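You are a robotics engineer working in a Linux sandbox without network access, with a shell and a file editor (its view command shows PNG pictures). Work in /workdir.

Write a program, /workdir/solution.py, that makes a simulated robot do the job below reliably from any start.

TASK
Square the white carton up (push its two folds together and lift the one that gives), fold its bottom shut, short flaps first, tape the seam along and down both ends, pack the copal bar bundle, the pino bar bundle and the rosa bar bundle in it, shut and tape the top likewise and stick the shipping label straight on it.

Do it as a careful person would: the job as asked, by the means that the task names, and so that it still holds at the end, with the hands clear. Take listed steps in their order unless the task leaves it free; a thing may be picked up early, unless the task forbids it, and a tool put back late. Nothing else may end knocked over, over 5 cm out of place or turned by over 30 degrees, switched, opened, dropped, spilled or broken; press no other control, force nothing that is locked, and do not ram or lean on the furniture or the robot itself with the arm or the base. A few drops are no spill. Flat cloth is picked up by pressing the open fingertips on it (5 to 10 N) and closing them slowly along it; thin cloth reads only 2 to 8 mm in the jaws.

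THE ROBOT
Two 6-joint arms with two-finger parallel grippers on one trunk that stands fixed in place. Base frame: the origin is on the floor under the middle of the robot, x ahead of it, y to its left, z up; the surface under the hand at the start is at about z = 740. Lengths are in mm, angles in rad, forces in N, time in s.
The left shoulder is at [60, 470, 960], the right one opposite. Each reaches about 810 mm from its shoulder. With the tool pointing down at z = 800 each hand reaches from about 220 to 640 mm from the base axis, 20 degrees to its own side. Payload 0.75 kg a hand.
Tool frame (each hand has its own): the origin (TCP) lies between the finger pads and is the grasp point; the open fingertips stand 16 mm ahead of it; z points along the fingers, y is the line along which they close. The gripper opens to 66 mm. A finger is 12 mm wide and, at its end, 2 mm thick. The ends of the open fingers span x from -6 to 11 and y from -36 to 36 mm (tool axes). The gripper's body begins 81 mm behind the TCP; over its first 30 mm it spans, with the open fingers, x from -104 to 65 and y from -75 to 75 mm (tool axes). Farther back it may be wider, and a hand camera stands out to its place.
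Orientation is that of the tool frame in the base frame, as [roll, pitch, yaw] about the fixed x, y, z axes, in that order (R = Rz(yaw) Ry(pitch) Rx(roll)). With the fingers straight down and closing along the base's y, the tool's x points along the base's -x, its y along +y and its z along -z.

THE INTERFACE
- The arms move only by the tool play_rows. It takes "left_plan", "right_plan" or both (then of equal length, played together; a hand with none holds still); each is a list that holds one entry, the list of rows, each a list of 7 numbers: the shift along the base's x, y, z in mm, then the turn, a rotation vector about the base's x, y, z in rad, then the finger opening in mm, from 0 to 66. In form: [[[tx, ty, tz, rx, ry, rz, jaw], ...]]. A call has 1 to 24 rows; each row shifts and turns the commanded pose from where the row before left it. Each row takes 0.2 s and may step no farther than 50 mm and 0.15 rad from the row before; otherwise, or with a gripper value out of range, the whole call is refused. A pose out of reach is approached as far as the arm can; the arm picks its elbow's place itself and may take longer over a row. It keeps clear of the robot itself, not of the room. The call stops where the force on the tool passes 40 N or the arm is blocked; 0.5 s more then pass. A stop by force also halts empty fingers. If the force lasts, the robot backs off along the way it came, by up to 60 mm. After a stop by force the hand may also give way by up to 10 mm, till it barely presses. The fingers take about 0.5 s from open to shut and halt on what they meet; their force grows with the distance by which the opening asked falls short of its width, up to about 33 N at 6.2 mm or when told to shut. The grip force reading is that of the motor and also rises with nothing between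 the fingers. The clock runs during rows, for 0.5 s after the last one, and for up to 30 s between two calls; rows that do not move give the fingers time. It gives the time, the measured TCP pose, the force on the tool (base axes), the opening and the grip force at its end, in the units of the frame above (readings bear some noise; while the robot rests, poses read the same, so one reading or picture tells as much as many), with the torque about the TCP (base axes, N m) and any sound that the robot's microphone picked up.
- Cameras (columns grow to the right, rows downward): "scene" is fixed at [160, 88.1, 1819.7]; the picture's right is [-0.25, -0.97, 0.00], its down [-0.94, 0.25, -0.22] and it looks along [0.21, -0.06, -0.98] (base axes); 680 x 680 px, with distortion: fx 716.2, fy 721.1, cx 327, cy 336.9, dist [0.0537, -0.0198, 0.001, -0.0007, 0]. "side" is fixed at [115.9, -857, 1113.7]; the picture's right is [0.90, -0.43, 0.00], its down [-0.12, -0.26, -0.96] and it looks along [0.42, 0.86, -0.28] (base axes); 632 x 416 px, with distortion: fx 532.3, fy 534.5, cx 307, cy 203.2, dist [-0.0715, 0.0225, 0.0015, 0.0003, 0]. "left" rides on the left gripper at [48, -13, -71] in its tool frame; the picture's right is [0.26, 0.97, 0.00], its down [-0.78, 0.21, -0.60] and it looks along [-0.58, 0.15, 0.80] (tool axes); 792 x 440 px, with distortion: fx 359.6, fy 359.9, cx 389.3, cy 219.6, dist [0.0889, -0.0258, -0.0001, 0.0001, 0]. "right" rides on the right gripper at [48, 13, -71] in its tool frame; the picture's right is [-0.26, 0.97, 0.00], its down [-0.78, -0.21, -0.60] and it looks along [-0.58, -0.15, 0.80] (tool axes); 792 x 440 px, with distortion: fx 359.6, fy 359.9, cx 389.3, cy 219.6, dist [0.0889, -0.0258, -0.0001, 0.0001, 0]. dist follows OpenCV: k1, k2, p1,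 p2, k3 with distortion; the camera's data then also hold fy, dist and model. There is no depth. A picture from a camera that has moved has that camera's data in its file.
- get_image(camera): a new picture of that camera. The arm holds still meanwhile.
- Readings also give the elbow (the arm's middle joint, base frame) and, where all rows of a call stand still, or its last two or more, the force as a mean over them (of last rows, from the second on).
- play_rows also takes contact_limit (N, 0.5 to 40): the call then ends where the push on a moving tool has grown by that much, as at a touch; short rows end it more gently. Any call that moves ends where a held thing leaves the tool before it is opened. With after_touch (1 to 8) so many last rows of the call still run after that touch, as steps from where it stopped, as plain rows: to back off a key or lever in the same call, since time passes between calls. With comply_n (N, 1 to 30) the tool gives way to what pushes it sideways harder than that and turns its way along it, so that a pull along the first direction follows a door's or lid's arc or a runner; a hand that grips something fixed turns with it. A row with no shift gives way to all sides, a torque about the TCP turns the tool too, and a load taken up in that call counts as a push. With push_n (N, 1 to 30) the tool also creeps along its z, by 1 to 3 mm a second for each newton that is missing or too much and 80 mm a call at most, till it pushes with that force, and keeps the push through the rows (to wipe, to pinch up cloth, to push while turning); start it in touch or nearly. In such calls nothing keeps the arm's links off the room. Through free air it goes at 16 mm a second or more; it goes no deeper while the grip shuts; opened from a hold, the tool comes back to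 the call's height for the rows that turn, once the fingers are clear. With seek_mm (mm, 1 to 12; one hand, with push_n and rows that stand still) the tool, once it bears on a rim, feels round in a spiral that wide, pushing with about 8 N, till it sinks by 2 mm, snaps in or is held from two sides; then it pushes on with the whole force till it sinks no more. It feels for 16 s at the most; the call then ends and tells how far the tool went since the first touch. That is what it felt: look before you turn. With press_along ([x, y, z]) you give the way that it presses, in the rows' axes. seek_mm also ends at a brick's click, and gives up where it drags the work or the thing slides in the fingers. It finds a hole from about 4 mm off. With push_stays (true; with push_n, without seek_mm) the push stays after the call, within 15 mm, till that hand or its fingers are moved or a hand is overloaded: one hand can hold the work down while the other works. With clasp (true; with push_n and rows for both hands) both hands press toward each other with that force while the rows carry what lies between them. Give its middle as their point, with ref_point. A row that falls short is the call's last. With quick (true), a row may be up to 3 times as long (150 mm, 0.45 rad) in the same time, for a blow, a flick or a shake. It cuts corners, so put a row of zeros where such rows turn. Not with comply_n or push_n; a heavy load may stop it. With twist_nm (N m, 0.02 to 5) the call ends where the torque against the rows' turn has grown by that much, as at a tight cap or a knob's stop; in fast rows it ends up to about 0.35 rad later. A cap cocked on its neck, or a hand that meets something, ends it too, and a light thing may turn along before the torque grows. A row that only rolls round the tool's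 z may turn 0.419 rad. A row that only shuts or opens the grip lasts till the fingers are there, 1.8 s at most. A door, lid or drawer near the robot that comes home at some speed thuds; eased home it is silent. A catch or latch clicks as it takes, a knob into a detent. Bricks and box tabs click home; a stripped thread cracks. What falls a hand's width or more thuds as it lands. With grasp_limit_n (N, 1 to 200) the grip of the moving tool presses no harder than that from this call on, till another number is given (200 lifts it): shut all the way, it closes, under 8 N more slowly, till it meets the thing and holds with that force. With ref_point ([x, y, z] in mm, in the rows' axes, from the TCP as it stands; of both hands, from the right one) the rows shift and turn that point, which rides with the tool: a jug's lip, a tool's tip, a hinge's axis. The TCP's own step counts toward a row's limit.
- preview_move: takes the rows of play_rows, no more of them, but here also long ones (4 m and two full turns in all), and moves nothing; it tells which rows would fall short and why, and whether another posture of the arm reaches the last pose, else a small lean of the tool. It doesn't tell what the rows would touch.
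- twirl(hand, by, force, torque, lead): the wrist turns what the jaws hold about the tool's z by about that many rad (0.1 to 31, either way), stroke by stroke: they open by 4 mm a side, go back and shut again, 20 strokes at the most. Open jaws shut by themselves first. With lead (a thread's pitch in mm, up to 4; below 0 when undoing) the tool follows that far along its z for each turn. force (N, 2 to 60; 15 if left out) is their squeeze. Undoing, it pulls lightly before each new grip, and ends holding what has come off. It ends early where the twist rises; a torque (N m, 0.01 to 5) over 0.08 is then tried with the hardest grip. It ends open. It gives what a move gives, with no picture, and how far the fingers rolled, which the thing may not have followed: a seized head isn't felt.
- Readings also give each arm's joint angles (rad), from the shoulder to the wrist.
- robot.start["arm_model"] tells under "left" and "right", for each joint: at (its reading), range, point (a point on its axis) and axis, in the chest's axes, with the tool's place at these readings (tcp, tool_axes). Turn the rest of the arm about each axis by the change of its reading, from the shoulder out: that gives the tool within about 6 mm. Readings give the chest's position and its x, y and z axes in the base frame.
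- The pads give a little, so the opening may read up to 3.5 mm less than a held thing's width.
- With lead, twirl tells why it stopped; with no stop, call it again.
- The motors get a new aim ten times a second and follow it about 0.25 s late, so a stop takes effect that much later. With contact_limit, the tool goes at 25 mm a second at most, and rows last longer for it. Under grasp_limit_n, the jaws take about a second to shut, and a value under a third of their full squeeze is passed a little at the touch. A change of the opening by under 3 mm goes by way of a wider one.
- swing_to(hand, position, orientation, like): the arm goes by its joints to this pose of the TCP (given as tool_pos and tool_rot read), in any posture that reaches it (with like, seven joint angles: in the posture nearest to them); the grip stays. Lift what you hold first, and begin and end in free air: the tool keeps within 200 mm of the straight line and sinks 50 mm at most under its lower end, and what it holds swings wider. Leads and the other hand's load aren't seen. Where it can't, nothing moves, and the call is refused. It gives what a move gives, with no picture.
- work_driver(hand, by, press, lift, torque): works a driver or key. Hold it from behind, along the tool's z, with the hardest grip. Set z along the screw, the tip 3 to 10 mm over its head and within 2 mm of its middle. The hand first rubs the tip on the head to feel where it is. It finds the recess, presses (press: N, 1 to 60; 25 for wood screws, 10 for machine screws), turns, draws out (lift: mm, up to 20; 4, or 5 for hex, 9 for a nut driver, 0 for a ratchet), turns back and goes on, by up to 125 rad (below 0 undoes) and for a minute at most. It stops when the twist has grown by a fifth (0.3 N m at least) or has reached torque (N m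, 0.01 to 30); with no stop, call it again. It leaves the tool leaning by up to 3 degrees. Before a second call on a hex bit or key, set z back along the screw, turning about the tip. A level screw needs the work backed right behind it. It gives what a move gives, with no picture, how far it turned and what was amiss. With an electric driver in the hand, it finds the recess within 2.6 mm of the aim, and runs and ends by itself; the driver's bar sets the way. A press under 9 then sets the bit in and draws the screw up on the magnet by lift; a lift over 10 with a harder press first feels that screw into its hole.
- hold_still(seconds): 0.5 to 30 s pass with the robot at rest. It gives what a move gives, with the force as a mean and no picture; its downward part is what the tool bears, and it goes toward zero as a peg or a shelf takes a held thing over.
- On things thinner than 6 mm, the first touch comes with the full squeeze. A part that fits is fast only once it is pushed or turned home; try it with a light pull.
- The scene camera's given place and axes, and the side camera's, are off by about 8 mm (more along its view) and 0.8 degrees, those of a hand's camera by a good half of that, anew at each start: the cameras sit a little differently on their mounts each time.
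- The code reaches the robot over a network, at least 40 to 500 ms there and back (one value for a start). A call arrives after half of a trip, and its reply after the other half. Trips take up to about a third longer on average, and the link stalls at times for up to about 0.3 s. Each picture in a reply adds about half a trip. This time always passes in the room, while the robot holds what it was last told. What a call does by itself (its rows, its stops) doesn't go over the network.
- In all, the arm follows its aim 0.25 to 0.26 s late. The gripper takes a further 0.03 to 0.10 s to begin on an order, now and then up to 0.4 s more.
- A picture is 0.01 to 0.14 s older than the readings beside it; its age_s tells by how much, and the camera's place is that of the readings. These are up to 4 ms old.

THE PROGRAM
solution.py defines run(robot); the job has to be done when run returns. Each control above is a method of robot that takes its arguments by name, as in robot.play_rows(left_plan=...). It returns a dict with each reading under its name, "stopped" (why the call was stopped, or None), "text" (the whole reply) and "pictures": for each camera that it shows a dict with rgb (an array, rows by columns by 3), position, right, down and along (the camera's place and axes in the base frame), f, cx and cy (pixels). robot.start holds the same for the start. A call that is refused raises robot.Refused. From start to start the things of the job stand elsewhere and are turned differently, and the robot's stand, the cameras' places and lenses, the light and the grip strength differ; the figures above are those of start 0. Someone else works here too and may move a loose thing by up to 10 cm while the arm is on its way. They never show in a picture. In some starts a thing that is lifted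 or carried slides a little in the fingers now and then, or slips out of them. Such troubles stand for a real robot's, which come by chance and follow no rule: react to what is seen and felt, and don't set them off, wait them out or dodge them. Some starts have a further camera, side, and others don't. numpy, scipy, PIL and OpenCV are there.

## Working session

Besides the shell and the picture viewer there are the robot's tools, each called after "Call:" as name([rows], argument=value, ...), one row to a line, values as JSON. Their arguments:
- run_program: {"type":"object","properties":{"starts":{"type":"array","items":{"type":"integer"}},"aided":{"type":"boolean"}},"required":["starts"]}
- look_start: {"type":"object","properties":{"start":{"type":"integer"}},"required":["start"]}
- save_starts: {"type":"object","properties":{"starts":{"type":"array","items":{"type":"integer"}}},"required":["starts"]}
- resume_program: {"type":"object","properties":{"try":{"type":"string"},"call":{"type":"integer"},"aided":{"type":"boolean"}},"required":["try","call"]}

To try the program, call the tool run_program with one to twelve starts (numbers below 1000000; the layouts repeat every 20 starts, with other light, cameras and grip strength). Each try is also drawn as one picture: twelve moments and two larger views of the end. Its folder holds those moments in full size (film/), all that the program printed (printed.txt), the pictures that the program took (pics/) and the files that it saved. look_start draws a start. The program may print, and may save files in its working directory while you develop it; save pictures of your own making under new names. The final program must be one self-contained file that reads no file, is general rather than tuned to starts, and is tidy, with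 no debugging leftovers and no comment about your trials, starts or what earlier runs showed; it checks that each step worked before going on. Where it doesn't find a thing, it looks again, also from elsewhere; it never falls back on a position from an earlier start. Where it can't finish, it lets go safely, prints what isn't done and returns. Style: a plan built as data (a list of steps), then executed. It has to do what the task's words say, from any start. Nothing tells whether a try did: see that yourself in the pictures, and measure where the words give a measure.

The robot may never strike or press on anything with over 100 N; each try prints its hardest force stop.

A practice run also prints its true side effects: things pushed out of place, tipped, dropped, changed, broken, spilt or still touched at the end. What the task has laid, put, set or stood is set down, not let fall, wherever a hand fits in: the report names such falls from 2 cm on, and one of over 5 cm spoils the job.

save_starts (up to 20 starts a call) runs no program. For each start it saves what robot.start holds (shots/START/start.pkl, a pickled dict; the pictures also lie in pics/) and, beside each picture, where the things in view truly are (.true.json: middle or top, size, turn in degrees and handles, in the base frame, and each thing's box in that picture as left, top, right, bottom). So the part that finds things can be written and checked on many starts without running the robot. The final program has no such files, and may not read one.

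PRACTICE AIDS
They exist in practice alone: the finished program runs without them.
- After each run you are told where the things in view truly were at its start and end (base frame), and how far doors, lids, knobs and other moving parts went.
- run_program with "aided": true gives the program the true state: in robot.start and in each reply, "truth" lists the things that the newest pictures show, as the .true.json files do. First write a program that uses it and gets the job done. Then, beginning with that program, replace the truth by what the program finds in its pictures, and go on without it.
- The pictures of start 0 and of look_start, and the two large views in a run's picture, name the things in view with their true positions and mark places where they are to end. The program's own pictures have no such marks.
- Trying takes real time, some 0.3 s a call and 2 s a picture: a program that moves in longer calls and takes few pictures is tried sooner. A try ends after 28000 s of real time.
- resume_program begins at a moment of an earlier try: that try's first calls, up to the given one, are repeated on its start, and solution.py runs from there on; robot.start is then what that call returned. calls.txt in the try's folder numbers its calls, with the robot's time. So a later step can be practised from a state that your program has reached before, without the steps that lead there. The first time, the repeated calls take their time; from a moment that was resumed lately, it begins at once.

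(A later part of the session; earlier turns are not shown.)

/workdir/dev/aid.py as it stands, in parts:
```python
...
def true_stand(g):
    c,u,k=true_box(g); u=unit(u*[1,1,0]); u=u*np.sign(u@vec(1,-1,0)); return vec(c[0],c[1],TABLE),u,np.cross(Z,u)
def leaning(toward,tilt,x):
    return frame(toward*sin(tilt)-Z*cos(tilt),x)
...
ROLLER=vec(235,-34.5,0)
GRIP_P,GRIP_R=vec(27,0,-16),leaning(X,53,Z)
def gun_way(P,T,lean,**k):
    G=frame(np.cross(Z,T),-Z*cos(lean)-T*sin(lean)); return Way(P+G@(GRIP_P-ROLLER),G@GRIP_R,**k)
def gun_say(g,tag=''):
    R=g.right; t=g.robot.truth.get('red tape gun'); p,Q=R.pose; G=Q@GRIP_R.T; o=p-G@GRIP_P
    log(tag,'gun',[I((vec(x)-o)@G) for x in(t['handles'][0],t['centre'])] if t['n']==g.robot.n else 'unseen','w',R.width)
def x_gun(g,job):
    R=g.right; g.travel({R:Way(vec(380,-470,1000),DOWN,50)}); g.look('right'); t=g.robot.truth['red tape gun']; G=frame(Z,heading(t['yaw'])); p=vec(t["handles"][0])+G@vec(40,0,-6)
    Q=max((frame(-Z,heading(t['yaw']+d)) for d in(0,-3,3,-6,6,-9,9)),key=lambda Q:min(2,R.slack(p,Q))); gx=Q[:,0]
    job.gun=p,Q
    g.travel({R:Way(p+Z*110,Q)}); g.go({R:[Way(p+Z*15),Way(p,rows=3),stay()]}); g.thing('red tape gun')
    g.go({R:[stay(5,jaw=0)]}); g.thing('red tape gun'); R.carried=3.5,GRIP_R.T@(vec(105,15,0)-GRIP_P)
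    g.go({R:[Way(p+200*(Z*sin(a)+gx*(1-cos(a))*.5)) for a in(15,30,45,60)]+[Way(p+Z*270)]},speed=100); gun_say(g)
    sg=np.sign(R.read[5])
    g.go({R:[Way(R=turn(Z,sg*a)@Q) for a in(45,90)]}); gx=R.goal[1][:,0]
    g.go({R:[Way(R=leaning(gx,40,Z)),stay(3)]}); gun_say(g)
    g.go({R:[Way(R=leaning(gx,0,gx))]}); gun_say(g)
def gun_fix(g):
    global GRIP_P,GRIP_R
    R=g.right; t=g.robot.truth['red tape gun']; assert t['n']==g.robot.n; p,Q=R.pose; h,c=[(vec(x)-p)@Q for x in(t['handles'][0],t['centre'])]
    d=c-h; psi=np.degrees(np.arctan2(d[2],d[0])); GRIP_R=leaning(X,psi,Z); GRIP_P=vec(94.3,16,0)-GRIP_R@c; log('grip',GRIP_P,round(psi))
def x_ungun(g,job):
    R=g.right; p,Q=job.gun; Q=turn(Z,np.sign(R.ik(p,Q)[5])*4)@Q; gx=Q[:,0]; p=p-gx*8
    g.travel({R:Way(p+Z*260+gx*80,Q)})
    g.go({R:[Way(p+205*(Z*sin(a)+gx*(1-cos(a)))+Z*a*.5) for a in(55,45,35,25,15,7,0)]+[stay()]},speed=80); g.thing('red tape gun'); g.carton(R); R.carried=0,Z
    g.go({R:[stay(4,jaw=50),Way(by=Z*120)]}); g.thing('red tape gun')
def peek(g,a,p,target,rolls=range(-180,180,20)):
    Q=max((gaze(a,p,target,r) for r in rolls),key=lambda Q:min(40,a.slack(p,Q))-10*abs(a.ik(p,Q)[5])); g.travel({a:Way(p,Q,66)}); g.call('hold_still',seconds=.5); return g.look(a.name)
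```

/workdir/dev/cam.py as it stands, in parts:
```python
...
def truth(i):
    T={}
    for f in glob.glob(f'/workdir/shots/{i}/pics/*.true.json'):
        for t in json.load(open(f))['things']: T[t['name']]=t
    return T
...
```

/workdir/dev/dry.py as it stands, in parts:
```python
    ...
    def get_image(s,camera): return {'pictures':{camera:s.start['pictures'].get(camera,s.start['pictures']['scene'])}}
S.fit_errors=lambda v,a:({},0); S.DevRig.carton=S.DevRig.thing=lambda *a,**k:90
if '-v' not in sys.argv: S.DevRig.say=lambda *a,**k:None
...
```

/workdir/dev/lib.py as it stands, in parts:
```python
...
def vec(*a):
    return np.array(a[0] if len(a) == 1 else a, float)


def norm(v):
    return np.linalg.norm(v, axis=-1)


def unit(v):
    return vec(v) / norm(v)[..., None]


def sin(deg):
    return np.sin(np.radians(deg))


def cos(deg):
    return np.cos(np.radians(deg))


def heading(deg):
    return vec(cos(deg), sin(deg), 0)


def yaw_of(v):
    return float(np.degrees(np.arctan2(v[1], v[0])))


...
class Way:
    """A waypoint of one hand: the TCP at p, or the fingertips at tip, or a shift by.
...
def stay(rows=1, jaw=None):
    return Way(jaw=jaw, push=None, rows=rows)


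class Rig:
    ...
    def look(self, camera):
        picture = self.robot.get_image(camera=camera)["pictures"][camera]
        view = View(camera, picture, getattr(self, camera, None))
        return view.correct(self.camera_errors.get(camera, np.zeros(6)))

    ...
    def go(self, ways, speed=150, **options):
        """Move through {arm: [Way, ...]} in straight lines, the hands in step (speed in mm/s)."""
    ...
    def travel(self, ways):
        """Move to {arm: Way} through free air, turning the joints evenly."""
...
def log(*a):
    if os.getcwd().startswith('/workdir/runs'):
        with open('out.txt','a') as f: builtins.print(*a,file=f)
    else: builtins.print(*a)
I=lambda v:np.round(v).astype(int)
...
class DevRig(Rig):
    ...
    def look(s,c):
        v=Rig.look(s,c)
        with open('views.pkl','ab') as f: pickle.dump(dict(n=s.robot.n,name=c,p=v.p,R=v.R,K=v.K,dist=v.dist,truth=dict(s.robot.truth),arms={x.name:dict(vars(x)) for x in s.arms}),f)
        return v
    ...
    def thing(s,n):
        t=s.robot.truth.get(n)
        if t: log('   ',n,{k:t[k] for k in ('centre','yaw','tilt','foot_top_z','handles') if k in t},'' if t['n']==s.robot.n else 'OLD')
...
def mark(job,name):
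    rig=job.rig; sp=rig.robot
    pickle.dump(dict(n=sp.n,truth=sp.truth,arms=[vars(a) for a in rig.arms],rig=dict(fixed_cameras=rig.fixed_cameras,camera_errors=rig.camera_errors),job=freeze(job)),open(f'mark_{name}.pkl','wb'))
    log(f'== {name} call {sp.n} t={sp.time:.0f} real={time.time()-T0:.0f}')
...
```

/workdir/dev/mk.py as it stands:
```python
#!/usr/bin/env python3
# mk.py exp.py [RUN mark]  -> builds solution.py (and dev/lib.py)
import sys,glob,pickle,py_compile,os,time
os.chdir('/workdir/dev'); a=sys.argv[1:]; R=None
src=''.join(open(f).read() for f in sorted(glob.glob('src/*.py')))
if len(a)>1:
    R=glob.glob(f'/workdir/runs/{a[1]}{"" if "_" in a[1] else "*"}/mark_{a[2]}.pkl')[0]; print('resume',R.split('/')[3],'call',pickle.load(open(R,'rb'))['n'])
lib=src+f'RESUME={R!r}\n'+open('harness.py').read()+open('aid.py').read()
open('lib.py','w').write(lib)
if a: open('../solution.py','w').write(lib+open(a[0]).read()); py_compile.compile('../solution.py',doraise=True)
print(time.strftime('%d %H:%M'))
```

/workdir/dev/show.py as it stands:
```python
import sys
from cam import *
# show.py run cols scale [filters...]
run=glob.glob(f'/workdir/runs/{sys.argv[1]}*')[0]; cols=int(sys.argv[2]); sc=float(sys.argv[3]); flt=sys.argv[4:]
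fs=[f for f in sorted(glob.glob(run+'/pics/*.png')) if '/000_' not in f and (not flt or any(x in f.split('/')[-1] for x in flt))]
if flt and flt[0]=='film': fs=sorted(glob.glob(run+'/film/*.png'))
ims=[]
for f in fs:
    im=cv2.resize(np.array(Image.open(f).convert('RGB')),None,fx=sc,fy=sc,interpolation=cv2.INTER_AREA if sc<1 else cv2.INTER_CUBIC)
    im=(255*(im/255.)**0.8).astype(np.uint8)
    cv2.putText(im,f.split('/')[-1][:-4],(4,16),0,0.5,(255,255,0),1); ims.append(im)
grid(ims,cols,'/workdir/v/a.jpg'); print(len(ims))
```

View /workdir/v/a.jpg

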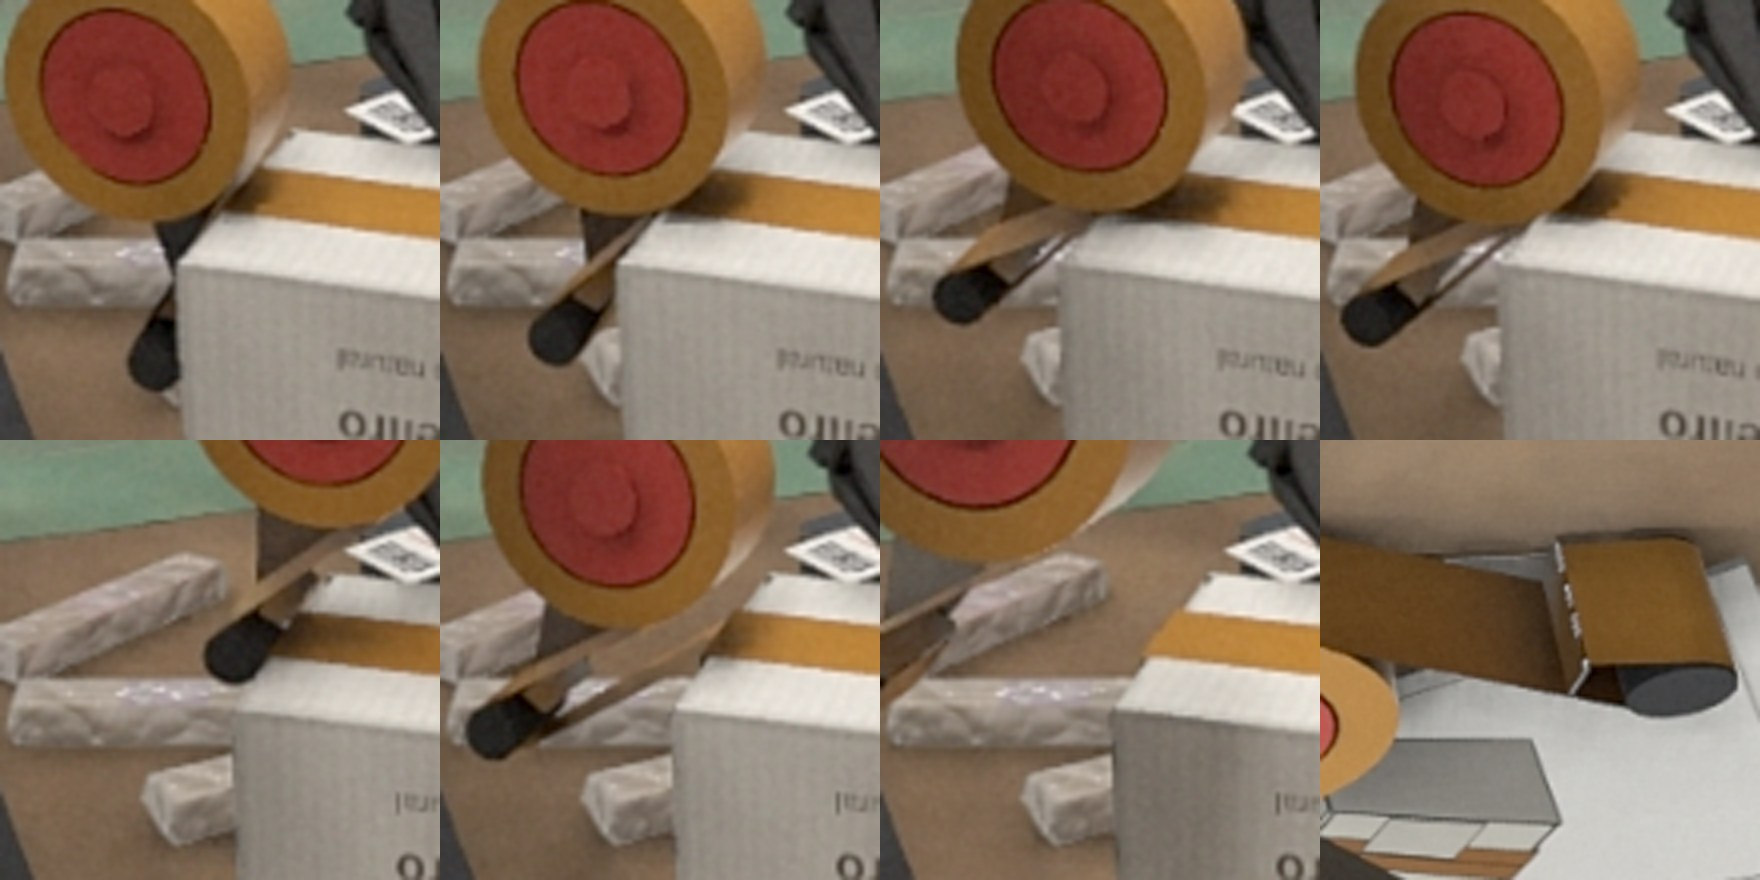

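```bash
cd /workdir/dev; python3 - <<'E'
s=open('aid.py').read()
a=s.index("    g.go({R:[stay(5,jaw=0)]}); g.thing('red tape gun'); R.carried"); b=s.index("def gun_fix")
s=s[:a]+'''    g.go({R:[stay(6,jaw=0)]},grasp_limit_n=13); R.carried=3.5,GRIP_R.T@(vec(105,15,0)-GRIP_P)
    g.go({R:[Way(p+200*(Z*sin(a)+gx*(1-cos(a))*.7)) for a in(15,30,45,60)]+[Way(by=Z*30),stay(2)]},speed=100); gun_say(g)
    g.go({R:[stay(3),Way(p+Z*290)]},grasp_limit_n=200); gun_say(g)
'''+s[b:]
s+='''class Stroke:
    def __init__(s,g,o,T,H): s.g,s.o,s.T,s.H=g,o,T,H; s.last=vec(-150,30,5,0,0)
    def W(s,x,h,lean,ft=0,fz=0,**k): return gun_way(s.o+s.T*x+Z*(s.H+h),s.T,lean,push=s.T*ft+Z*fz,**k)
    def __call__(s,*ks,speed=40,say=True):
        ws=[]; g=s.g; R=g.right
        for k in ks:
            k=np.r_[k,0,0][:5]; d=k-s.last; m=int(max(norm(d[:2])/(.2*speed),abs(d[2])/5,norm(d[3:])/2))+1
            ws+=[s.W(*x) for x in np.linspace(s.last,k,m+1)[1:]]; s.last=k
        g.go({R:ws+[stay()]},speed=240); p,Q=R.pose; G=Q@GRIP_R.T; P=p+G@(ROLLER-GRIP_P)-s.o; B=vec(s.T,np.cross(s.T,Z),Z)
        t=g.robot.truth['red tape gun']; h,c=vec(t['handles'][0]),vec(t['centre']); d=unit(c-h); e=unit(np.cross(G[:,2],d)); P2=h+d*225.9-e*73.3-s.o
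        cut='snap' in str(g.reply.get('heard'))
        if say or cut: log(f'#{g.robot.n} {I(k)} roller{I(B@P-[0,0,s.H])} true{I(B@P2-[0,0,s.H])} w{R.width} F{I(B@R.force)} box{I(B@(true_stand(g)[0]-s.o))[:2]}')
        return cut
'''
open('aid.py','w').write(s)
E
cat > e38.py <<'E'
def experiment(job,g,L,R):
    x_gun(g,job); o,u,n=true_stand(g); T=-u; do=Stroke(g,o,T,163)
    g.travel({R:do.W(-150,30,5)}); g.go({R:[stay(2)]}); gun_fix(g); do((-138,-48,-3),speed=100)
    do((-120,-48,-3),(-119,-48,-3,4))
    do((-119,-40,-3,4,2),(-119,0,-3,4,2),(-117,13,-3,2,2),(-108,13,-3,2,0),(-102,11,-3,2,-4),(-50,11,-12,3,-6))
    P=o+n*54+T*20+Z*168; Q=leaning(heading(yaw_of(u)-60),48,-Z)
    g.go({L:[Way(by=Z*25),Way(tip=P+Z*25,R=Q,jaw=0),Way(tip=P+Z*2),Way(tip=P,push=-Z*12,rows=2)]},speed=90)
    do((30,11,-12,3,-6),(100,11,10,3,-5))
    do((115,16,30),(130,10,48),(130,-40,48)); do((121,-42,48),(119,-42,48,-4),speed=20); g.look('side')
    for k in[(108.6+max(12,30*cos(30+l))-1,-42,l,-3) for l in(35,25,15,5,-3)]+[(140,-46,0),(150,-46,0),(165,-40,0),(175,-20,0),(180,0,0),(185,30,0),(190,60,0)]:
        cut=do(k); g.look('side')
        if cut: break
    do((170,-30,5),(170,50,5),speed=100); mark(job,'cut')
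    g.go({L:[Way(by=Z*30),Way(by=Z*60+Y*100)]}); x_ungun(g,job); mark(job,'back')
    o,u,n=true_stand(g)
    peek(g,L,o-u*220+n*30+Z*250,o-u*108+Z*130)
    peek(g,R,o+u*190-n*130+Z*200,o+u*108+Z*130)
E
./mk.py e38.py 031 long; ST=375,-140,-37 python3 dry.py 4 | grep -i "slack\|time\|err"
```

```text
resume 031_start4 call 142
23 00:24
SLACK 5 right [ 410.9 -486.1  873. ] [-0.05, 0.16, 2.03, 0.0, 0.95, -3.03] g.travel({R:Way(p+Z*110,Q)}); g.go({R:[Way(p+Z*15),Way(p,rows=3),stay()]}); g.thing('red t
SLACK 5 right [ 410.9 -486.1  849.2] [-0.05, 0.21, 2.06, 0.0, 0.88, -3.03] g.travel({R:Way(p+Z*110,Q)}); g.go({R:[Way(p+Z*15),Way(p,rows=3),stay()]}); g.thing('red t
SLACK 5 right [ 410.9 -486.1  763. ] [-0.05, 0.43, 2.1, 0.0, 0.61, -3.03] g.go({R:[stay(6,jaw=0)]},grasp_limit_n=13); R.carried=3.5,GRIP_R.T@(vec(105,15,0)-GRIP_P)
SLACK -1 right [ 480.1 -497.   936.2] [-0.06, 0.27, 1.63, -0.0, 1.24, -3.05] g.go({R:[Way(p+200*(Z*sin(a)+gx*(1-cos(a))*.7)) for a in(15,30,45,60)]+[Way(by=Z*30),stay(
SLACK -1 right [ 480.1 -497.   966.2] [-0.06, 0.24, 1.57, -0.0, 1.33, -3.05] g.go({R:[stay(3),Way(p+Z*290)]},grasp_limit_n=200); gun_say(g)Traceback (most recent call last):
  File "/workdir/dev/dry.py", line 28, in <module>
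    JOB=S.dev_job(Fake(*[a for a in sys.argv[1:] if a!='-v'])); S.experiment(JOB,JOB.rig,JOB.rig.left,JOB.rig.right); print('time',round(JOB.rig.robot.time))
                                                                ~~~~~~~~~~~~^^^^^^^^^^^^^^^^^^^^^^^^^^^^^^^^^^^^^^^^
  File "/workdir/solution.py", line 648, in experiment
    g.travel({R:do.W(-150,30,5)}); g.go({R:[stay(2)]}); gun_fix(g); do((-138,-48,-3),speed=100)
                                                        ~~~~~~~^^^
  File "/workdir/solution.py", line 624, in gun_fix
    R=g.right; t=g.robot.truth['red tape gun']; assert t['n']==g.robot.n; p,Q=R.pose; h,c=[(vec(x)-p)@Q for x in(t['handles'][0],t['centre'])]
                                                       ^^^^^^^^^^^^^^^^^
AssertionError
```

```bash
cd /workdir/dev; sed -i 's/key=lambda Q:min(2,R.slack(p,Q))); gx=Q\[:,0\]/key=lambda Q:min(2,R.slack(p,Q),R.slack(p+Z*200+Q[:,0]*90,Q))); gx=Q[:,0]/; s/Q=turn(Z,np.sign(R.ik(p,Q)\[5\])\*4)@Q; //' aid.py; sed -i 's/^S.fit_errors=/S.gun_fix=lambda g:None; S.fit_errors=/' dry.py;  ./mk.py e38.py 031 long; ST=375,-140,-37 python3 dry.py 4 | grep -i "slack\|time\|err" | cut -c1-150
```

```text
resume 031_start4 call 142
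23 00:24
time 105
```

Call:
resume_program(try="031_start4", call=142, aided=true)

```text
start 4: the program ran to its end; ended at 359 s after 32 calls; force stops 0; side effects: none; picture: runs/038_start4/film.png
truly, at the start (base frame, mm): white carton middle [377.0, -93.0, 742.0], turned -88.0 degrees; copal bar bundle middle [352.0, 61.0, 753.0], turned -81.0 degrees; white carton inside top [335.0, -95.0, 808.0], turned -88.0 degrees; pino bar bundle middle [299.0, 151.0, 753.0], turned -110.0 degrees; rosa bar bundle middle [296.0, 290.0, 753.0], turned 119.0 degrees; shipping label middle [471.0, 183.0, 815.0], turned -72.0 degrees; label feeder middle [507.0, 195.0, 777.0], turned -72.0 degrees; white carton left bottom flap middle [298.0, -56.0, 748.0], turned to 0.0 degrees (shut 90.0, open 0.0); white carton front bottom flap middle [296.0, -96.0, 742.0], turned to 0.0 degrees (shut 90.0, open 0.0); white carton left wall middle [376.0, -53.0, 748.0], turned to 2.0 degrees (shut 90.0, open 0.0); white carton left top flap middle [453.0, -50.0, 748.0], turned to 0.0 degrees (shut 90.0, open 0.0); white carton back bottom flap middle [302.0, -226.0, 750.0], turned to 0.0 degrees (shut 90.0, open 0.0); white carton front top flap middle [459.0, -90.0, 742.0], turned to 0.0 degrees (shut 90.0, open 0.0); white carton back wall middle [383.0, -223.0, 750.0], turned to 178.0 degrees (shut 90.0, open 0.0); white carton right bottom flap middle [307.0, -266.0, 744.0], turned to -0.0 degrees (shut 90.0, open 0.0); white carton right wall middle [384.0, -263.0, 744.0], turned to 2.0 degrees (shut 90.0, open 0.0)
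truly, at the end (base frame, mm): white carton middle [403.0, -81.0, 854.0], turned 144.0 degrees; copal bar bundle middle [352.0, 61.0, 753.0], turned -81.0 degrees; white carton inside top [364.0, -135.0, 896.0], turned 144.0 degrees; pino bar bundle middle [299.0, 151.0, 753.0], turned -110.0 degrees; rosa bar bundle middle [296.0, 290.0, 753.0], turned 119.0 degrees; shipping label middle [471.0, 183.0, 815.0], turned -72.0 degrees; white carton right bottom flap middle [304.0, -91.0, 898.0], turned to 89.9 degrees (shut 90.0, open 0.0); white carton left wall middle [449.0, -198.0, 854.0], turned to 89.6 degrees (shut 90.0, open 0.0); white carton right wall middle [277.0, -71.0, 854.0], turned to 89.6 degrees (shut 90.0, open 0.0); white carton left bottom flap middle [423.0, -178.0, 897.0], turned to 91.6 degrees (shut 90.0, open 0.0); red tape gun middle [463.0, -478.0, 769.0], turned -13.0 degrees; white carton back bottom flap middle [343.0, -161.0, 902.0], turned to 90.2 degrees (shut 90.0, open 0.0); white carton back wall middle [323.0, -188.0, 854.0], turned to 90.4 degrees (shut 90.0, open 0.0); white carton left top flap middle [449.0, -198.0, 777.0], turned to 0.0 degrees (shut 90.0, open 0.0); white carton front bottom flap middle [384.0, -108.0, 902.0], turned to 90.3 degrees (shut 90.0, open 0.0); white carton right top flap middle [277.0, -71.0, 777.0], turned to -0.0 degrees (shut 90.0, open 0.0)
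truly, parts that move: white carton left bottom flap turns from 90 (shut) to 0 (open) degrees: 0 at the start, 0 to 91.6 on the way, 91.6 at the end; white carton front bottom flap turns from 90 (shut) to 0 (open) degrees: 0 at the start, 0 to 90.4 on the way, 90.3 at the end; white carton left wall turns from 90 (shut) to 0 (open) degrees: 2 at the start, 2 to 89.6 on the way, 89.6 at the end; white carton left top flap turns from 90 (shut) to 0 (open) degrees: 0 at the start, 0 to 0 on the way, 0 at the end; white carton back bottom flap turns from 90 (shut) to 0 (open) degrees: 0 at the start, 0 to 90.4 on the way, 90.2 at the end; white carton front top flap turns from 90 (shut) to 0 (open) degrees: 0 at the start, -1.7 to 0 on the way, -0.8 at the end; white carton back wall turns from 90 (shut) to 0 (open) degrees: 178 at the start, 90.4 to 178 on the way, 90.4 at the end; white carton right bottom flap turns from 90 (shut) to 0 (open) degrees: -0 at the start, -0 to 90.1 on the way, 89.9 at the end
```

```bash
cd /workdir/dev; ./o 038
```

```text
00:29
--- 038_start4
 red tape gun {'centre': [476.5,-477.0,769.0],'yaw': -3.0,'tilt': 0,'foot_top_z': [740.0,798.0],'handles': [[381.5,-488.0,769.0]]} 
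 gun [array([5,-1,0]),array([99,16,-1])] w 21.9
 gun [array([6,-2,0]),array([99,16,0])] w 21.7
grip [24.3 -3.1 -13.6] 54
#152 [-138 -48 -3 0 0] roller[-135 -1 -52] true[-137 -1 -53] w21.7 F[-1 2 -2] box[0 0]
#153 [-119 -48 -3 4 0] roller[-119 -2 -50] true[-123 -2 -51] w21.7 F[-3 1 -4] box[0 0]
 heard rip,rip
#154 [-50 11 -12 3 -6] roller[-42 2 13] true[-47 0 12] w21.7 F[-1 0 2] box[1 -1]
 heard rip,rip,rip
#156 [100 11 10 3 -5] roller[112 -1 9] true[111 -4 8] w21.7 F[0 -4 -4] box[1 0]
#157 [130 -40 48 0 0] roller[133 0 -44] true[131 -5 -45] w21.7 F[0 1 -2] box[1 0]
#158 [119 -42 48 -4 0] roller[123 2 -43] true[123 -2 -46] w21.7 F[6 4 -3] box[1 0]
 heard snap
#160 [120 -42 35 -3 0] roller[125 0 -45] true[125 -5 -47] w21.7 F[5 5 -3] box[1 0]
#162 [170 50 5 0 0] roller[172 -1 48] true[171 -6 47] w21.7 F[-1 -4 -8] box[1 0]
== cut call 162 t=325 real=141
 red tape gun {'centre': [473.5,-482.0,770.0],'yaw': -12.0,'tilt': 1,'foot_top_z': [739.0,801.0],'handles': [[378.5,-479.0,771.0]]} 
#166 r[404 -482 747] e[0 2 0] F[0 0 2] box[374 -139 854] y143 k-90 wall 90 bot(91 89 90 90) top(- 0 0 -)
 red tape gun {'centre': [473.5,-482.0,769.0],'yaw': -13.0,'tilt': 0,'foot_top_z': [740.0,798.0],'handles': [[378.5,-478.0,769.0]]} 
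== back call 167 t=342 real=173
```

```bash
cd /workdir/dev; python3 show.py 038 2 1
```

```text
6
```

View /workdir/v/a.jpg

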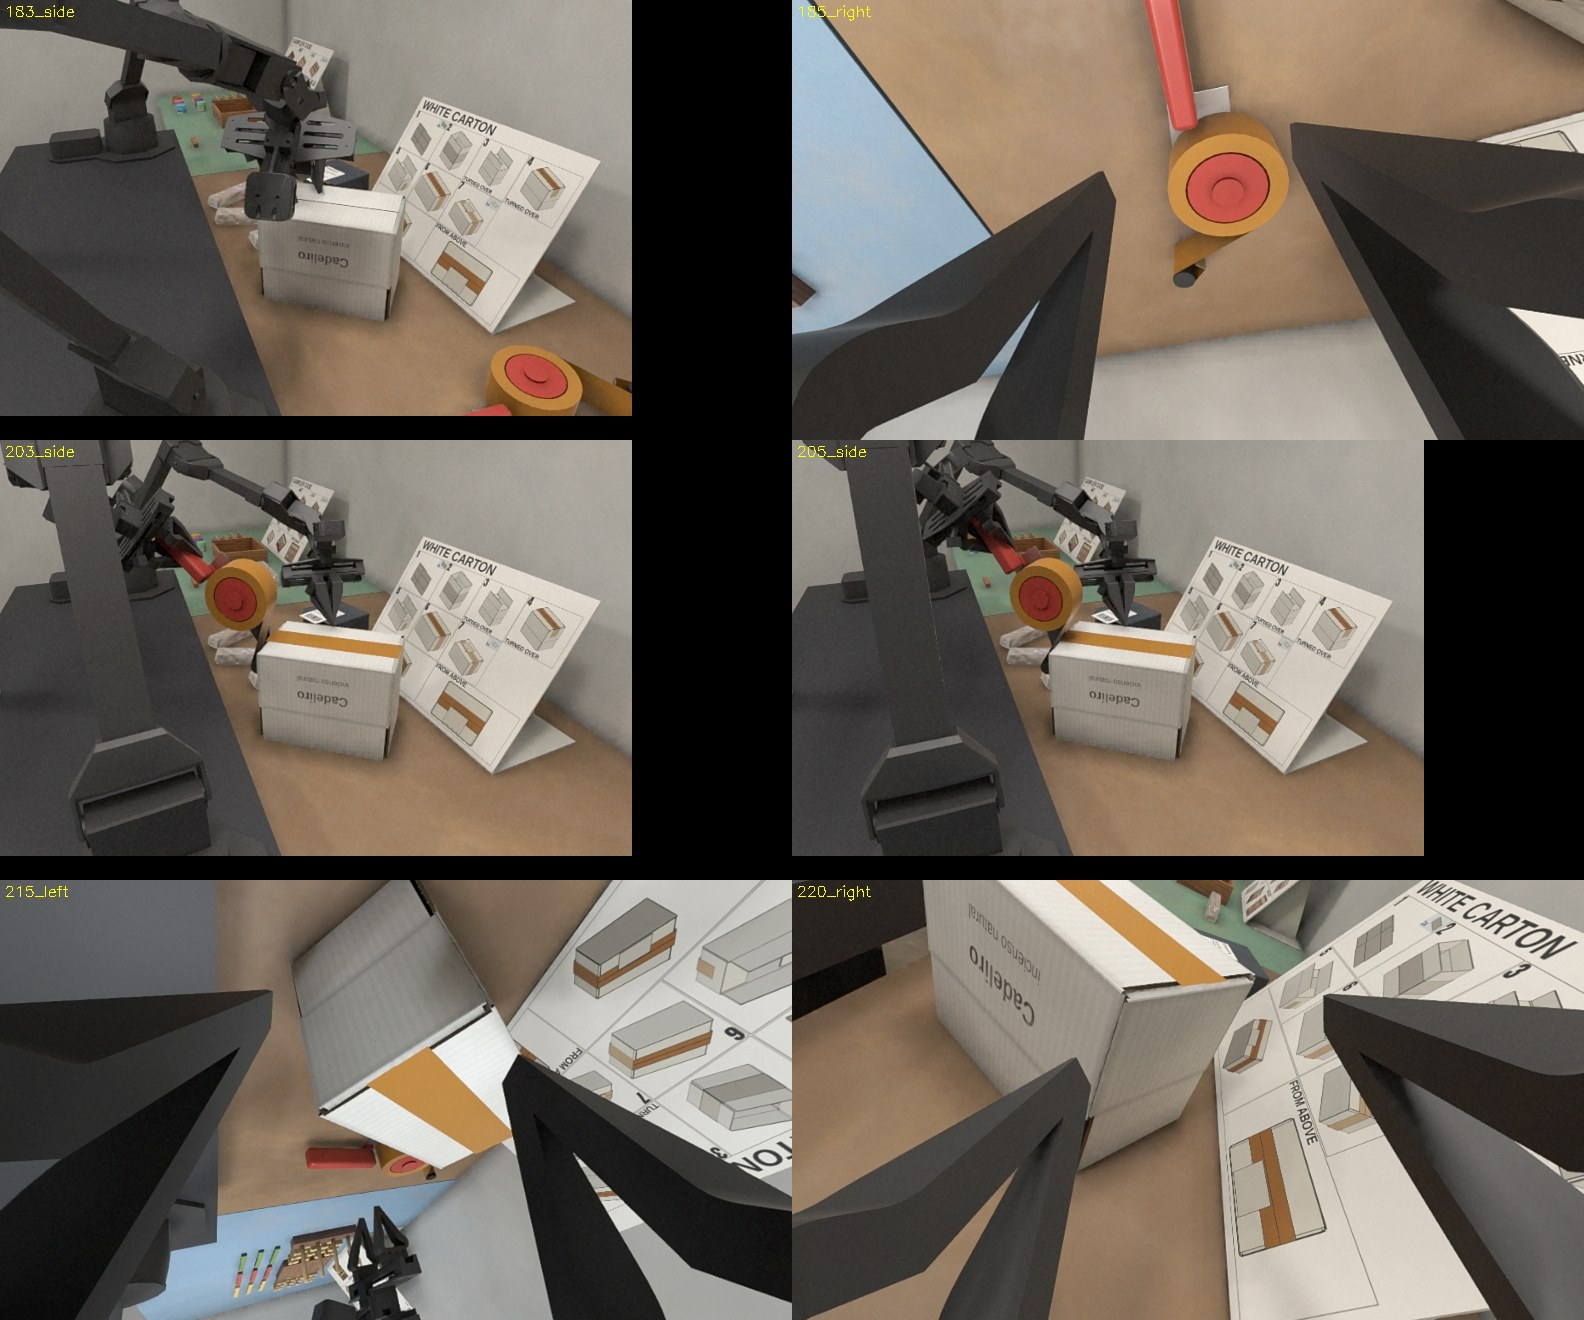

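```bash
cd /workdir/dev; cat > e39.py <<'E'
def experiment(job,g,L,R):
    o,u,n=true_stand(g); T=-u; do=Stroke(g,o-n*38,T,163); g.go({R:[stay()],L:[Way(push=-Z*18)]}); gun_fix(g); do.last=vec(170,50,5,0,0)
    log('end wall down')
    do((135,20,55),(135,-14,58),speed=100,say=False); do((118,-14,58,-4),speed=20); do((118,-30,58,-4,-2),speed=20); do((118,-50,58,-4,-2),speed=20); do((114,-50,58,-6),speed=20); do((114,-25,58,-6),speed=20)
    do((140,-25,58),(140,60,30),speed=100);  do((-150,60,-3),(-138,-48,-3),speed=150)
    log('start wall hard')
    do((-110,-48,-3,6),speed=20); do((-110,-30,-3,6,2),speed=20); do((-110,-10,-3,6,2),speed=20);  do((-110,-40,-3,6,-2),speed=20); do((-150,-30,-3)); do((-150,90,-3),speed=100)
    log('start wall leaning'); do.o=o+n*20
    do((-140,-48,-30),speed=100); do((-116,-48,-30,5),speed=20); do((-116,-30,-30,5,2),speed=20); do((-116,-10,-30,5,2),speed=20); do((-150,-10,-30)); do((-150,90,-3),speed=100)
    g.go({L:[Way(by=Z*30),Way(by=Z*60+Y*100)]}); x_ungun(g,job)
    o,u,n=true_stand(g)
    peek(g,L,o-u*220+n*30+Z*250,o-u*108+Z*130)
    peek(g,R,o+u*190-n*130+Z*200,o+u*108+Z*130)
E
./mk.py e39.py 038 cut; ST=375,-140,-37 python3 dry.py 4 | grep -i "slack\|time\|err" | cut -c1-150
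```

```text
resume 038_start4 call 162
23 00:29
SLACK 3 right [ 562.5 -236.2 1175.7] [0.28, 0.51, 0.57, 0.46, 1.57, -0.49] g.go({R:ws+[stay()]},speed=240); p,Q=R.pose; G=Q@GRIP_R.T; P=p+G@(ROLLER-GR
SLACK -6 right [ 623.4 -282.1 1055.9] [0.08, 0.89, 0.36, 0.8, 1.69, -0.49] g.go({R:ws+[stay()]},speed=240); p,Q=R.pose; G=Q@GRIP_R.T; P=p+G@(ROLLER-GR
SLACK -3 right [ 612.8 -274.2 1082.6] [0.11, 0.79, 0.45, 0.74, 1.65, -0.51] g.go({R:ws+[stay()]},speed=240); p,Q=R.pose; G=Q@GRIP_R.T; P=p+G@(ROLLER-G
SLACK 0 right [ 556.7 -242.4 1190.1] [0.3, 0.5, 0.51, 0.37, 1.62, -0.59] g.travel({R:Way(p+Z*260+gx*80,Q)})
time 80
```

```bash
cd /workdir/dev; sed -i 's/,-30,5/,-26,5/g; s/(-140,-48,-30)/(-134,-48,-26)/; s/(-150,-10,-30)/(-136,-10,-24)/; s/(-150,90,-3)/(-150,80,3)/g' e39.py; ./mk.py e39.py 038 cut; ST=375,-140,-37 python3 dry.py 4 | grep -i "slack\|time\|err" | cut -c1-150
```

```text
resume 038_start4 call 162
23 00:30
time 78
```

Call:
resume_program(try="038_start4", call=162, aided=true)

```text
start 4: the program ran to its end; ended at 409 s after 33 calls; force stops 0; side effects: none; picture: runs/039_start4/film.png
truly, at the start (base frame, mm): white carton middle [377.0, -93.0, 742.0], turned -88.0 degrees; copal bar bundle middle [352.0, 61.0, 753.0], turned -81.0 degrees; white carton inside top [335.0, -95.0, 808.0], turned -88.0 degrees; pino bar bundle middle [299.0, 151.0, 753.0], turned -110.0 degrees; rosa bar bundle middle [296.0, 290.0, 753.0], turned 119.0 degrees; shipping label middle [471.0, 183.0, 815.0], turned -72.0 degrees; label feeder middle [507.0, 195.0, 777.0], turned -72.0 degrees; white carton left bottom flap middle [298.0, -56.0, 748.0], turned to 0.0 degrees (shut 90.0, open 0.0); white carton front bottom flap middle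 [296.0, -96.0, 742.0], turned to 0.0 degrees (shut 90.0, open 0.0); white carton left wall middle [376.0, -53.0, 748.0], turned to 2.0 degrees (shut 90.0, open 0.0); white carton left top flap middle [453.0, -50.0, 748.0], turned to 0.0 degrees (shut 90.0, open 0.0); white carton back bottom flap middle [302.0, -226.0, 750.0], turned to 0.0 degrees (shut 90.0, open 0.0); white carton front top flap middle [459.0, -90.0, 742.0], turned to 0.0 degrees (shut 90.0, open 0.0); white carton back wall middle [383.0, -223.0, 750.0], turned to 178.0 degrees (shut 90.0, open 0.0); white carton right bottom flap middle [307.0, -266.0, 744.0], turned to -0.0 degrees (shut 90.0, open 0.0); white carton right wall middle [384.0, -263.0, 744.0], turned to 2.0 degrees (shut 90.0, open 0.0)
truly, at the end (base frame, mm): white carton middle [439.0, -10.0, 854.0], turned 113.0 degrees; copal bar bundle middle [361.0, 109.0, 753.0], turned -97.0 degrees; white carton inside top [377.0, -36.0, 896.0], turned 113.0 degrees; pino bar bundle middle [301.0, 160.0, 753.0], turned -103.0 degrees; rosa bar bundle middle [296.0, 290.0, 753.0], turned 119.0 degrees; shipping label middle [471.0, 183.0, 815.0], turned -72.0 degrees; white carton right bottom flap middle [346.0, 34.0, 899.0], turned to 88.3 degrees (shut 90.0, open 0.0); white carton left wall middle [417.0, -132.0, 854.0], turned to 87.4 degrees (shut 90.0, open 0.0); white carton right wall middle [335.0, 65.0, 854.0], turned to 87.4 degrees (shut 90.0, open 0.0); white carton left bottom flap middle [406.0, -101.0, 897.0], turned to 91.4 degrees (shut 90.0, open 0.0); white carton back bottom flap middle [336.0, -47.0, 924.0], turned to 48.7 degrees (shut 90.0, open 0.0); white carton back wall middle [313.0, -56.0, 854.0], turned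 to 92.6 degrees (shut 90.0, open 0.0); white carton left top flap middle [417.0, -132.0, 777.0], turned to -0.0 degrees (shut 90.0, open 0.0); white carton front bottom flap middle [414.0, -20.0, 922.0], turned to 53.2 degrees (shut 90.0, open 0.0); white carton right top flap middle [335.0, 65.0, 777.0], turned to 0.2 degrees (shut 90.0, open 0.0); white carton back top flap middle [314.0, -56.0, 773.0], turned to 0.5 degrees (shut 90.0, open 0.0)
truly, parts that move: white carton left bottom flap turns from 90 (shut) to 0 (open) degrees: 0 at the start, 0 to 91.6 on the way, 91.4 at the end; white carton front bottom flap turns from 90 (shut) to 0 (open) degrees: 0 at the start, 0 to 90.4 on the way, 53.2 at the end; white carton left wall turns from 90 (shut) to 0 (open) degrees: 2 at the start, 2 to 89.5 on the way, 87.4 at the end; white carton left top flap turns from 90 (shut) to 0 (open) degrees: 0 at the start, 0 to 0 on the way, -0 at the end; white carton back bottom flap turns from 90 (shut) to 0 (open) degrees: 0 at the start, 0 to 90.2 on the way, 48.7 at the end; white carton front top flap turns from 90 (shut) to 0 (open) degrees: 0 at the start, -3.6 to 0.9 on the way, 0.9 at the end; white carton back wall turns from 90 (shut) to 0 (open) degrees: 178 at the start, 90.5 to 178 on the way, 92.6 at the end; white carton right bottom flap turns from 90 (shut) to 0 (open) degrees: -0 at the start, -0 to 90.2 on the way, 88.3 at the end
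```

```bash
cd /workdir/dev; ./o 039; python3 show.py 039 2 1 left right
```

```text
00:34
--- 039_start4
grip [13.8 -4.2 -15.6] 46
end wall down
#165 [118 -14 58 -4 0] roller[116 1 -16] true[113 5 -21] w21.6 F[4 2 -5] box[49 126]
#166 [118 -26 58 -4 -2] roller[115 0 -32] true[112 4 -37] w21.6 F[2 1 -2] box[49 126]
#167 [118 -50 58 -4 -2] roller[117 -1 -57] true[113 4 -61] w21.6 F[1 0 -3] box[49 126]
#168 [114 -50 58 -6 0] roller[111 0 -54] true[107 2 -58] w21.6 F[4 3 -4] box[49 126]
#169 [114 -25 58 -6 0] roller[111 -1 -28] true[107 2 -31] w21.6 F[0 0 -6] box[49 126]
#170 [140 60 30 0 0] roller[145 -1 58] true[141 4 54] w21.6 F[0 0 -6] box[49 126]
#171 [-138 -48 -3 0 0] roller[-136 -1 -50] true[-135 5 -52] w21.6 F[-3 4 -4] box[48 126]
start wall hard
#172 [-110 -48 -3 6 0] roller[-99 0 -50] true[-99 3 -52] w21.6 F[-3 4 -3] box[48 126]
#173 [-110 -30 -3 6 2] roller[-100 3 -26] true[-100 7 -29] w21.6 F[0 0 -7] box[48 126]
#174 [-110 -10 -3 6 2] roller[-100 4 -6] true[-98 8 -7] w21.6 F[0 0 -7] box[48 126]
#175 [-110 -40 -3 6 -2] roller[-99 2 -44] true[-98 9 -47] w21.6 F[1 -1 -2] box[48 126]
#176 [-150 -30 -3 0 0] roller[-147 0 -32] true[-147 6 -34] w21.6 F[3 -3 -6] box[48 126]
#177 [-150 80 3 0 0] roller[-148 0 77] true[-146 5 75] w21.6 F[2 -3 -7] box[48 126]
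start wall leaning
#178 [-134 -48 -26 0 0] roller[-134 0 -51] true[-134 5 -53] w21.6 F[5 -5 -7] box[48 68]
#179 [-116 -48 -26 5 0] roller[-108 3 -47] true[-106 8 -47] w21.6 F[-5 5 -3] box[48 68]
#180 [-116 -30 -26 5 2] roller[-107 3 -24] true[-106 8 -25] w21.6 F[-1 0 -6] box[48 68]
#181 [-116 -10 -26 5 2] roller[-107 3 -7] true[-105 8 -8] w21.6 F[5 -5 -6] box[48 68]
#182 [-136 -10 -24 0 0] roller[-136 -1 -13] true[-135 3 -15] w21.6 F[5 -5 -6] box[48 68]
#183 [-150 80 3 0 0] roller[-148 1 80] true[-146 7 78] w21.6 F[-1 0 -5] box[48 68]
 red tape gun {'centre': [486.5,-486.0,771.0],'yaw': -12.0,'tilt': 2,'foot_top_z': [738.0,804.0],'handles': [[391.5,-483.0,772.0]]} 
#186 r[403 -484 747] e[0 1 0] F[0 -1 2] box[386 -38 854] y112 k-90 wall 87 bot(91 88 53 48) top(- 0 0 -)
 red tape gun {'centre': [485.5,-487.0,769.0],'yaw': -12.0,'tilt': 0,'foot_top_z': [740.0,798.0],'handles': [[390.5,-484.0,769.0]]} 
2
```

View /workdir/v/a.jpg

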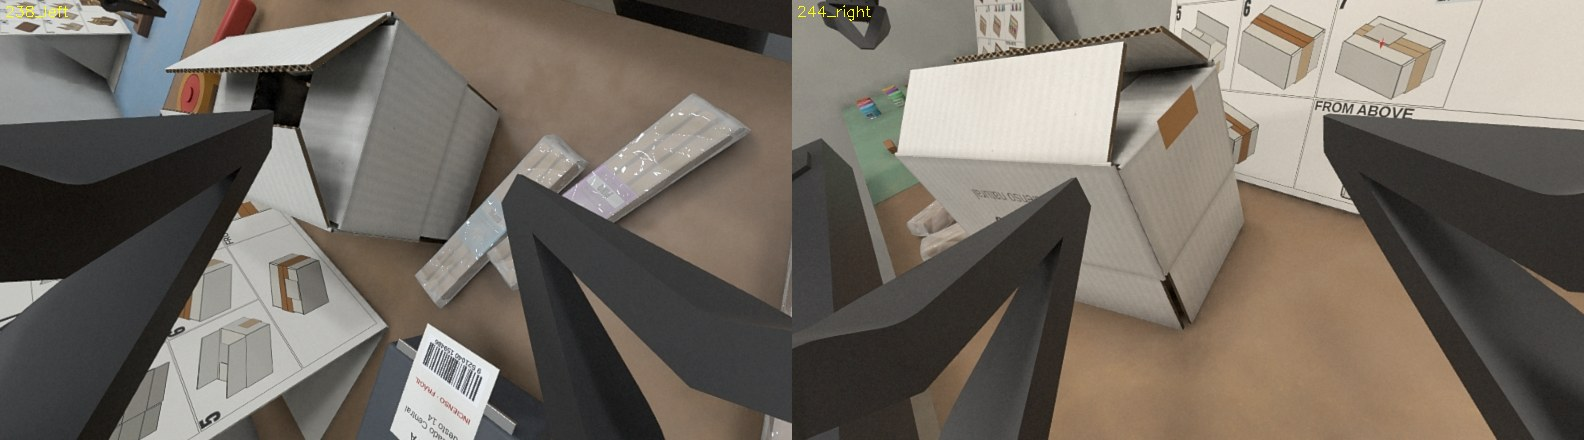

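```bash
cd /workdir/dev; cat > e40.py <<'E'
def experiment(job,g,L,R):
    x_gun(g,job); o,u,n=true_stand(g); T=-u; do=Stroke(g,o-n*38,T,163)
    g.travel({R:do.W(-150,30,5)}); g.go({R:[stay(2)],L:[Way(push=-Z*22)]}); gun_fix(g); g.look('right'); g.look('left'); do((-138,-48,-3),speed=100)
    log('start wall hard')
    do((-112,-48,-3,6),speed=20); do((-112,-30,-3,6,2),speed=20); do((-112,-10,-3,6,2),speed=20); do((-150,-10,-3)); do((-150,80,3),speed=100)
    log('start wall leaning'); do.o=o+n*25
    do((-134,-48,-26),speed=100); do((-117,-48,-26,4),speed=20); do((-117,-30,-26,4,2),speed=20); do((-117,-10,-26,4,2),speed=20); do((-136,-10,-24)); do((-150,60,3),speed=100)
    P=o+n*54+T*20+Z*168; Q=leaning(heading(yaw_of(u)-60),48,-Z); do.o=o
    do((-70,30,-5),(-60,11,-12,0,-6),(-50,11,-12,3,-6))
    g.go({L:[Way(by=Z*25),Way(tip=P+Z*25,R=Q,jaw=0),Way(tip=P+Z*2),Way(tip=P,push=-Z*18,rows=2)]},speed=90)
    do((20,11,-12,3,-6)); log('tilt on top')
    for l in(-30,-45,-58):
        if do((20,max(12,-30*cos(120-l+180)*-1)*0+11,l,0,-3)): break
    do((60,60,0),speed=100)
    log('end wall down')
    do((135,20,55),(135,-14,58),speed=100,say=False); do((118,-14,58,-4),speed=20); do((118,-30,58,-4,-2),speed=20); do((118,-50,58,-4,-2),speed=20); do((112,-50,58,-7),speed=20); do((112,-25,58,-7),speed=20)
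    do((140,-25,58),(140,60,30),speed=100)
    g.go({L:[Way(by=Z*30),Way(by=Z*60+Y*100)]}); x_ungun(g,job)
    o,u,n=true_stand(g)
    peek(g,L,o-u*220+n*30+Z*250,o-u*108+Z*130)
    peek(g,R,o+u*190-n*130+Z*200,o+u*108+Z*130)
E
sed -i 's/max(12,-30\*cos(120-l+180)\*-1)\*0+11/11/; s/for l in(-30,-45,-58)/for l in(-22,-32)/' e40.py; ./mk.py e40.py 031 long; ST=375,-140,-37 python3 dry.py 4 | grep -i "slack\|time\|err" | cut -c1-150
```

```text
resume 031_start4 call 142
23 00:34
time 117
```

Call:
resume_program(try="031_start4", call=142, aided=true)

```text
start 4: the program ran to its end; ended at 388 s after 48 calls; force stops 0; side effects: none; picture: runs/040_start4/film.png
truly, at the start (base frame, mm): white carton middle [377.0, -93.0, 742.0], turned -88.0 degrees; copal bar bundle middle [352.0, 61.0, 753.0], turned -81.0 degrees; white carton inside top [335.0, -95.0, 808.0], turned -88.0 degrees; pino bar bundle middle [299.0, 151.0, 753.0], turned -110.0 degrees; rosa bar bundle middle [296.0, 290.0, 753.0], turned 119.0 degrees; shipping label middle [471.0, 183.0, 815.0], turned -72.0 degrees; label feeder middle [507.0, 195.0, 777.0], turned -72.0 degrees; white carton left bottom flap middle [298.0, -56.0, 748.0], turned to 0.0 degrees (shut 90.0, open 0.0); white carton front bottom flap middle [296.0, -96.0, 742.0], turned to 0.0 degrees (shut 90.0, open 0.0); white carton left wall middle [376.0, -53.0, 748.0], turned to 2.0 degrees (shut 90.0, open 0.0); white carton left top flap middle [453.0, -50.0, 748.0], turned to 0.0 degrees (shut 90.0, open 0.0); white carton back bottom flap middle [302.0, -226.0, 750.0], turned to 0.0 degrees (shut 90.0, open 0.0); white carton front top flap middle [459.0, -90.0, 742.0], turned to 0.0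 degrees (shut 90.0, open 0.0); white carton back wall middle [383.0, -223.0, 750.0], turned to 178.0 degrees (shut 90.0, open 0.0); white carton right bottom flap middle [307.0, -266.0, 744.0], turned to -0.0 degrees (shut 90.0, open 0.0); white carton right wall middle [384.0, -263.0, 744.0], turned to 2.0 degrees (shut 90.0, open 0.0)
truly, at the end (base frame, mm): white carton middle [403.0, -80.0, 854.0], turned 144.0 degrees; copal bar bundle middle [352.0, 61.0, 753.0], turned -81.0 degrees; white carton inside top [364.0, -134.0, 896.0], turned 144.0 degrees; pino bar bundle middle [299.0, 151.0, 753.0], turned -110.0 degrees; rosa bar bundle middle [296.0, 290.0, 753.0], turned 119.0 degrees; shipping label middle [471.0, 183.0, 815.0], turned -72.0 degrees; white carton right bottom flap middle [304.0, -91.0, 898.0], turned to 89.9 degrees (shut 90.0, open 0.0); white carton left wall middle [449.0, -197.0, 854.0], turned to 89.4 degrees (shut 90.0, open 0.0); white carton right wall middle [277.0, -71.0, 854.0], turned to 89.4 degrees (shut 90.0, open 0.0); white carton left bottom flap middle [423.0, -177.0, 897.0], turned to 91.5 degrees (shut 90.0, open 0.0); red tape gun middle [464.0, -478.0, 769.0], turned -13.0 degrees; white carton back bottom flap middle [343.0, -161.0, 902.0], turned to 90.1 degrees (shut 90.0, open 0.0); white carton back wall middle [323.0, -188.0, 854.0], turned to 90.6 degrees (shut 90.0, open 0.0); white carton left top flap middle [449.0, -197.0, 777.0], turned to 0.0 degrees (shut 90.0, open 0.0); white carton front bottom flap middle [384.0, -107.0, 902.0], turned to 90.2 degrees (shut 90.0, open 0.0); white carton right top flap middle [277.0, -71.0, 777.0], turned to -0.0 degrees (shut 90.0, open 0.0)
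truly, parts that move: white carton left bottom flap turns from 90 (shut) to 0 (open) degrees: 0 at the start, 0 to 91.6 on the way, 91.5 at the end; white carton front bottom flap turns from 90 (shut) to 0 (open) degrees: 0 at the start, 0 to 90.4 on the way, 90.2 at the end; white carton left wall turns from 90 (shut) to 0 (open) degrees: 2 at the start, 2 to 89.5 on the way, 89.4 at the end; white carton left top flap turns from 90 (shut) to 0 (open) degrees: 0 at the start, 0 to 0 on the way, 0 at the end; white carton back bottom flap turns from 90 (shut) to 0 (open) degrees: 0 at the start, 0 to 90.4 on the way, 90.1 at the end; white carton front top flap turns from 90 (shut) to 0 (open) degrees: 0 at the start, -1.7 to 0 on the way, -0.7 at the end; white carton back wall turns from 90 (shut) to 0 (open) degrees: 178 at the start, 90.5 to 178 on the way, 90.6 at the end; white carton right bottom flap turns from 90 (shut) to 0 (open) degrees: -0 at the start, -0 to 90 on the way, 89.9 at the end
```

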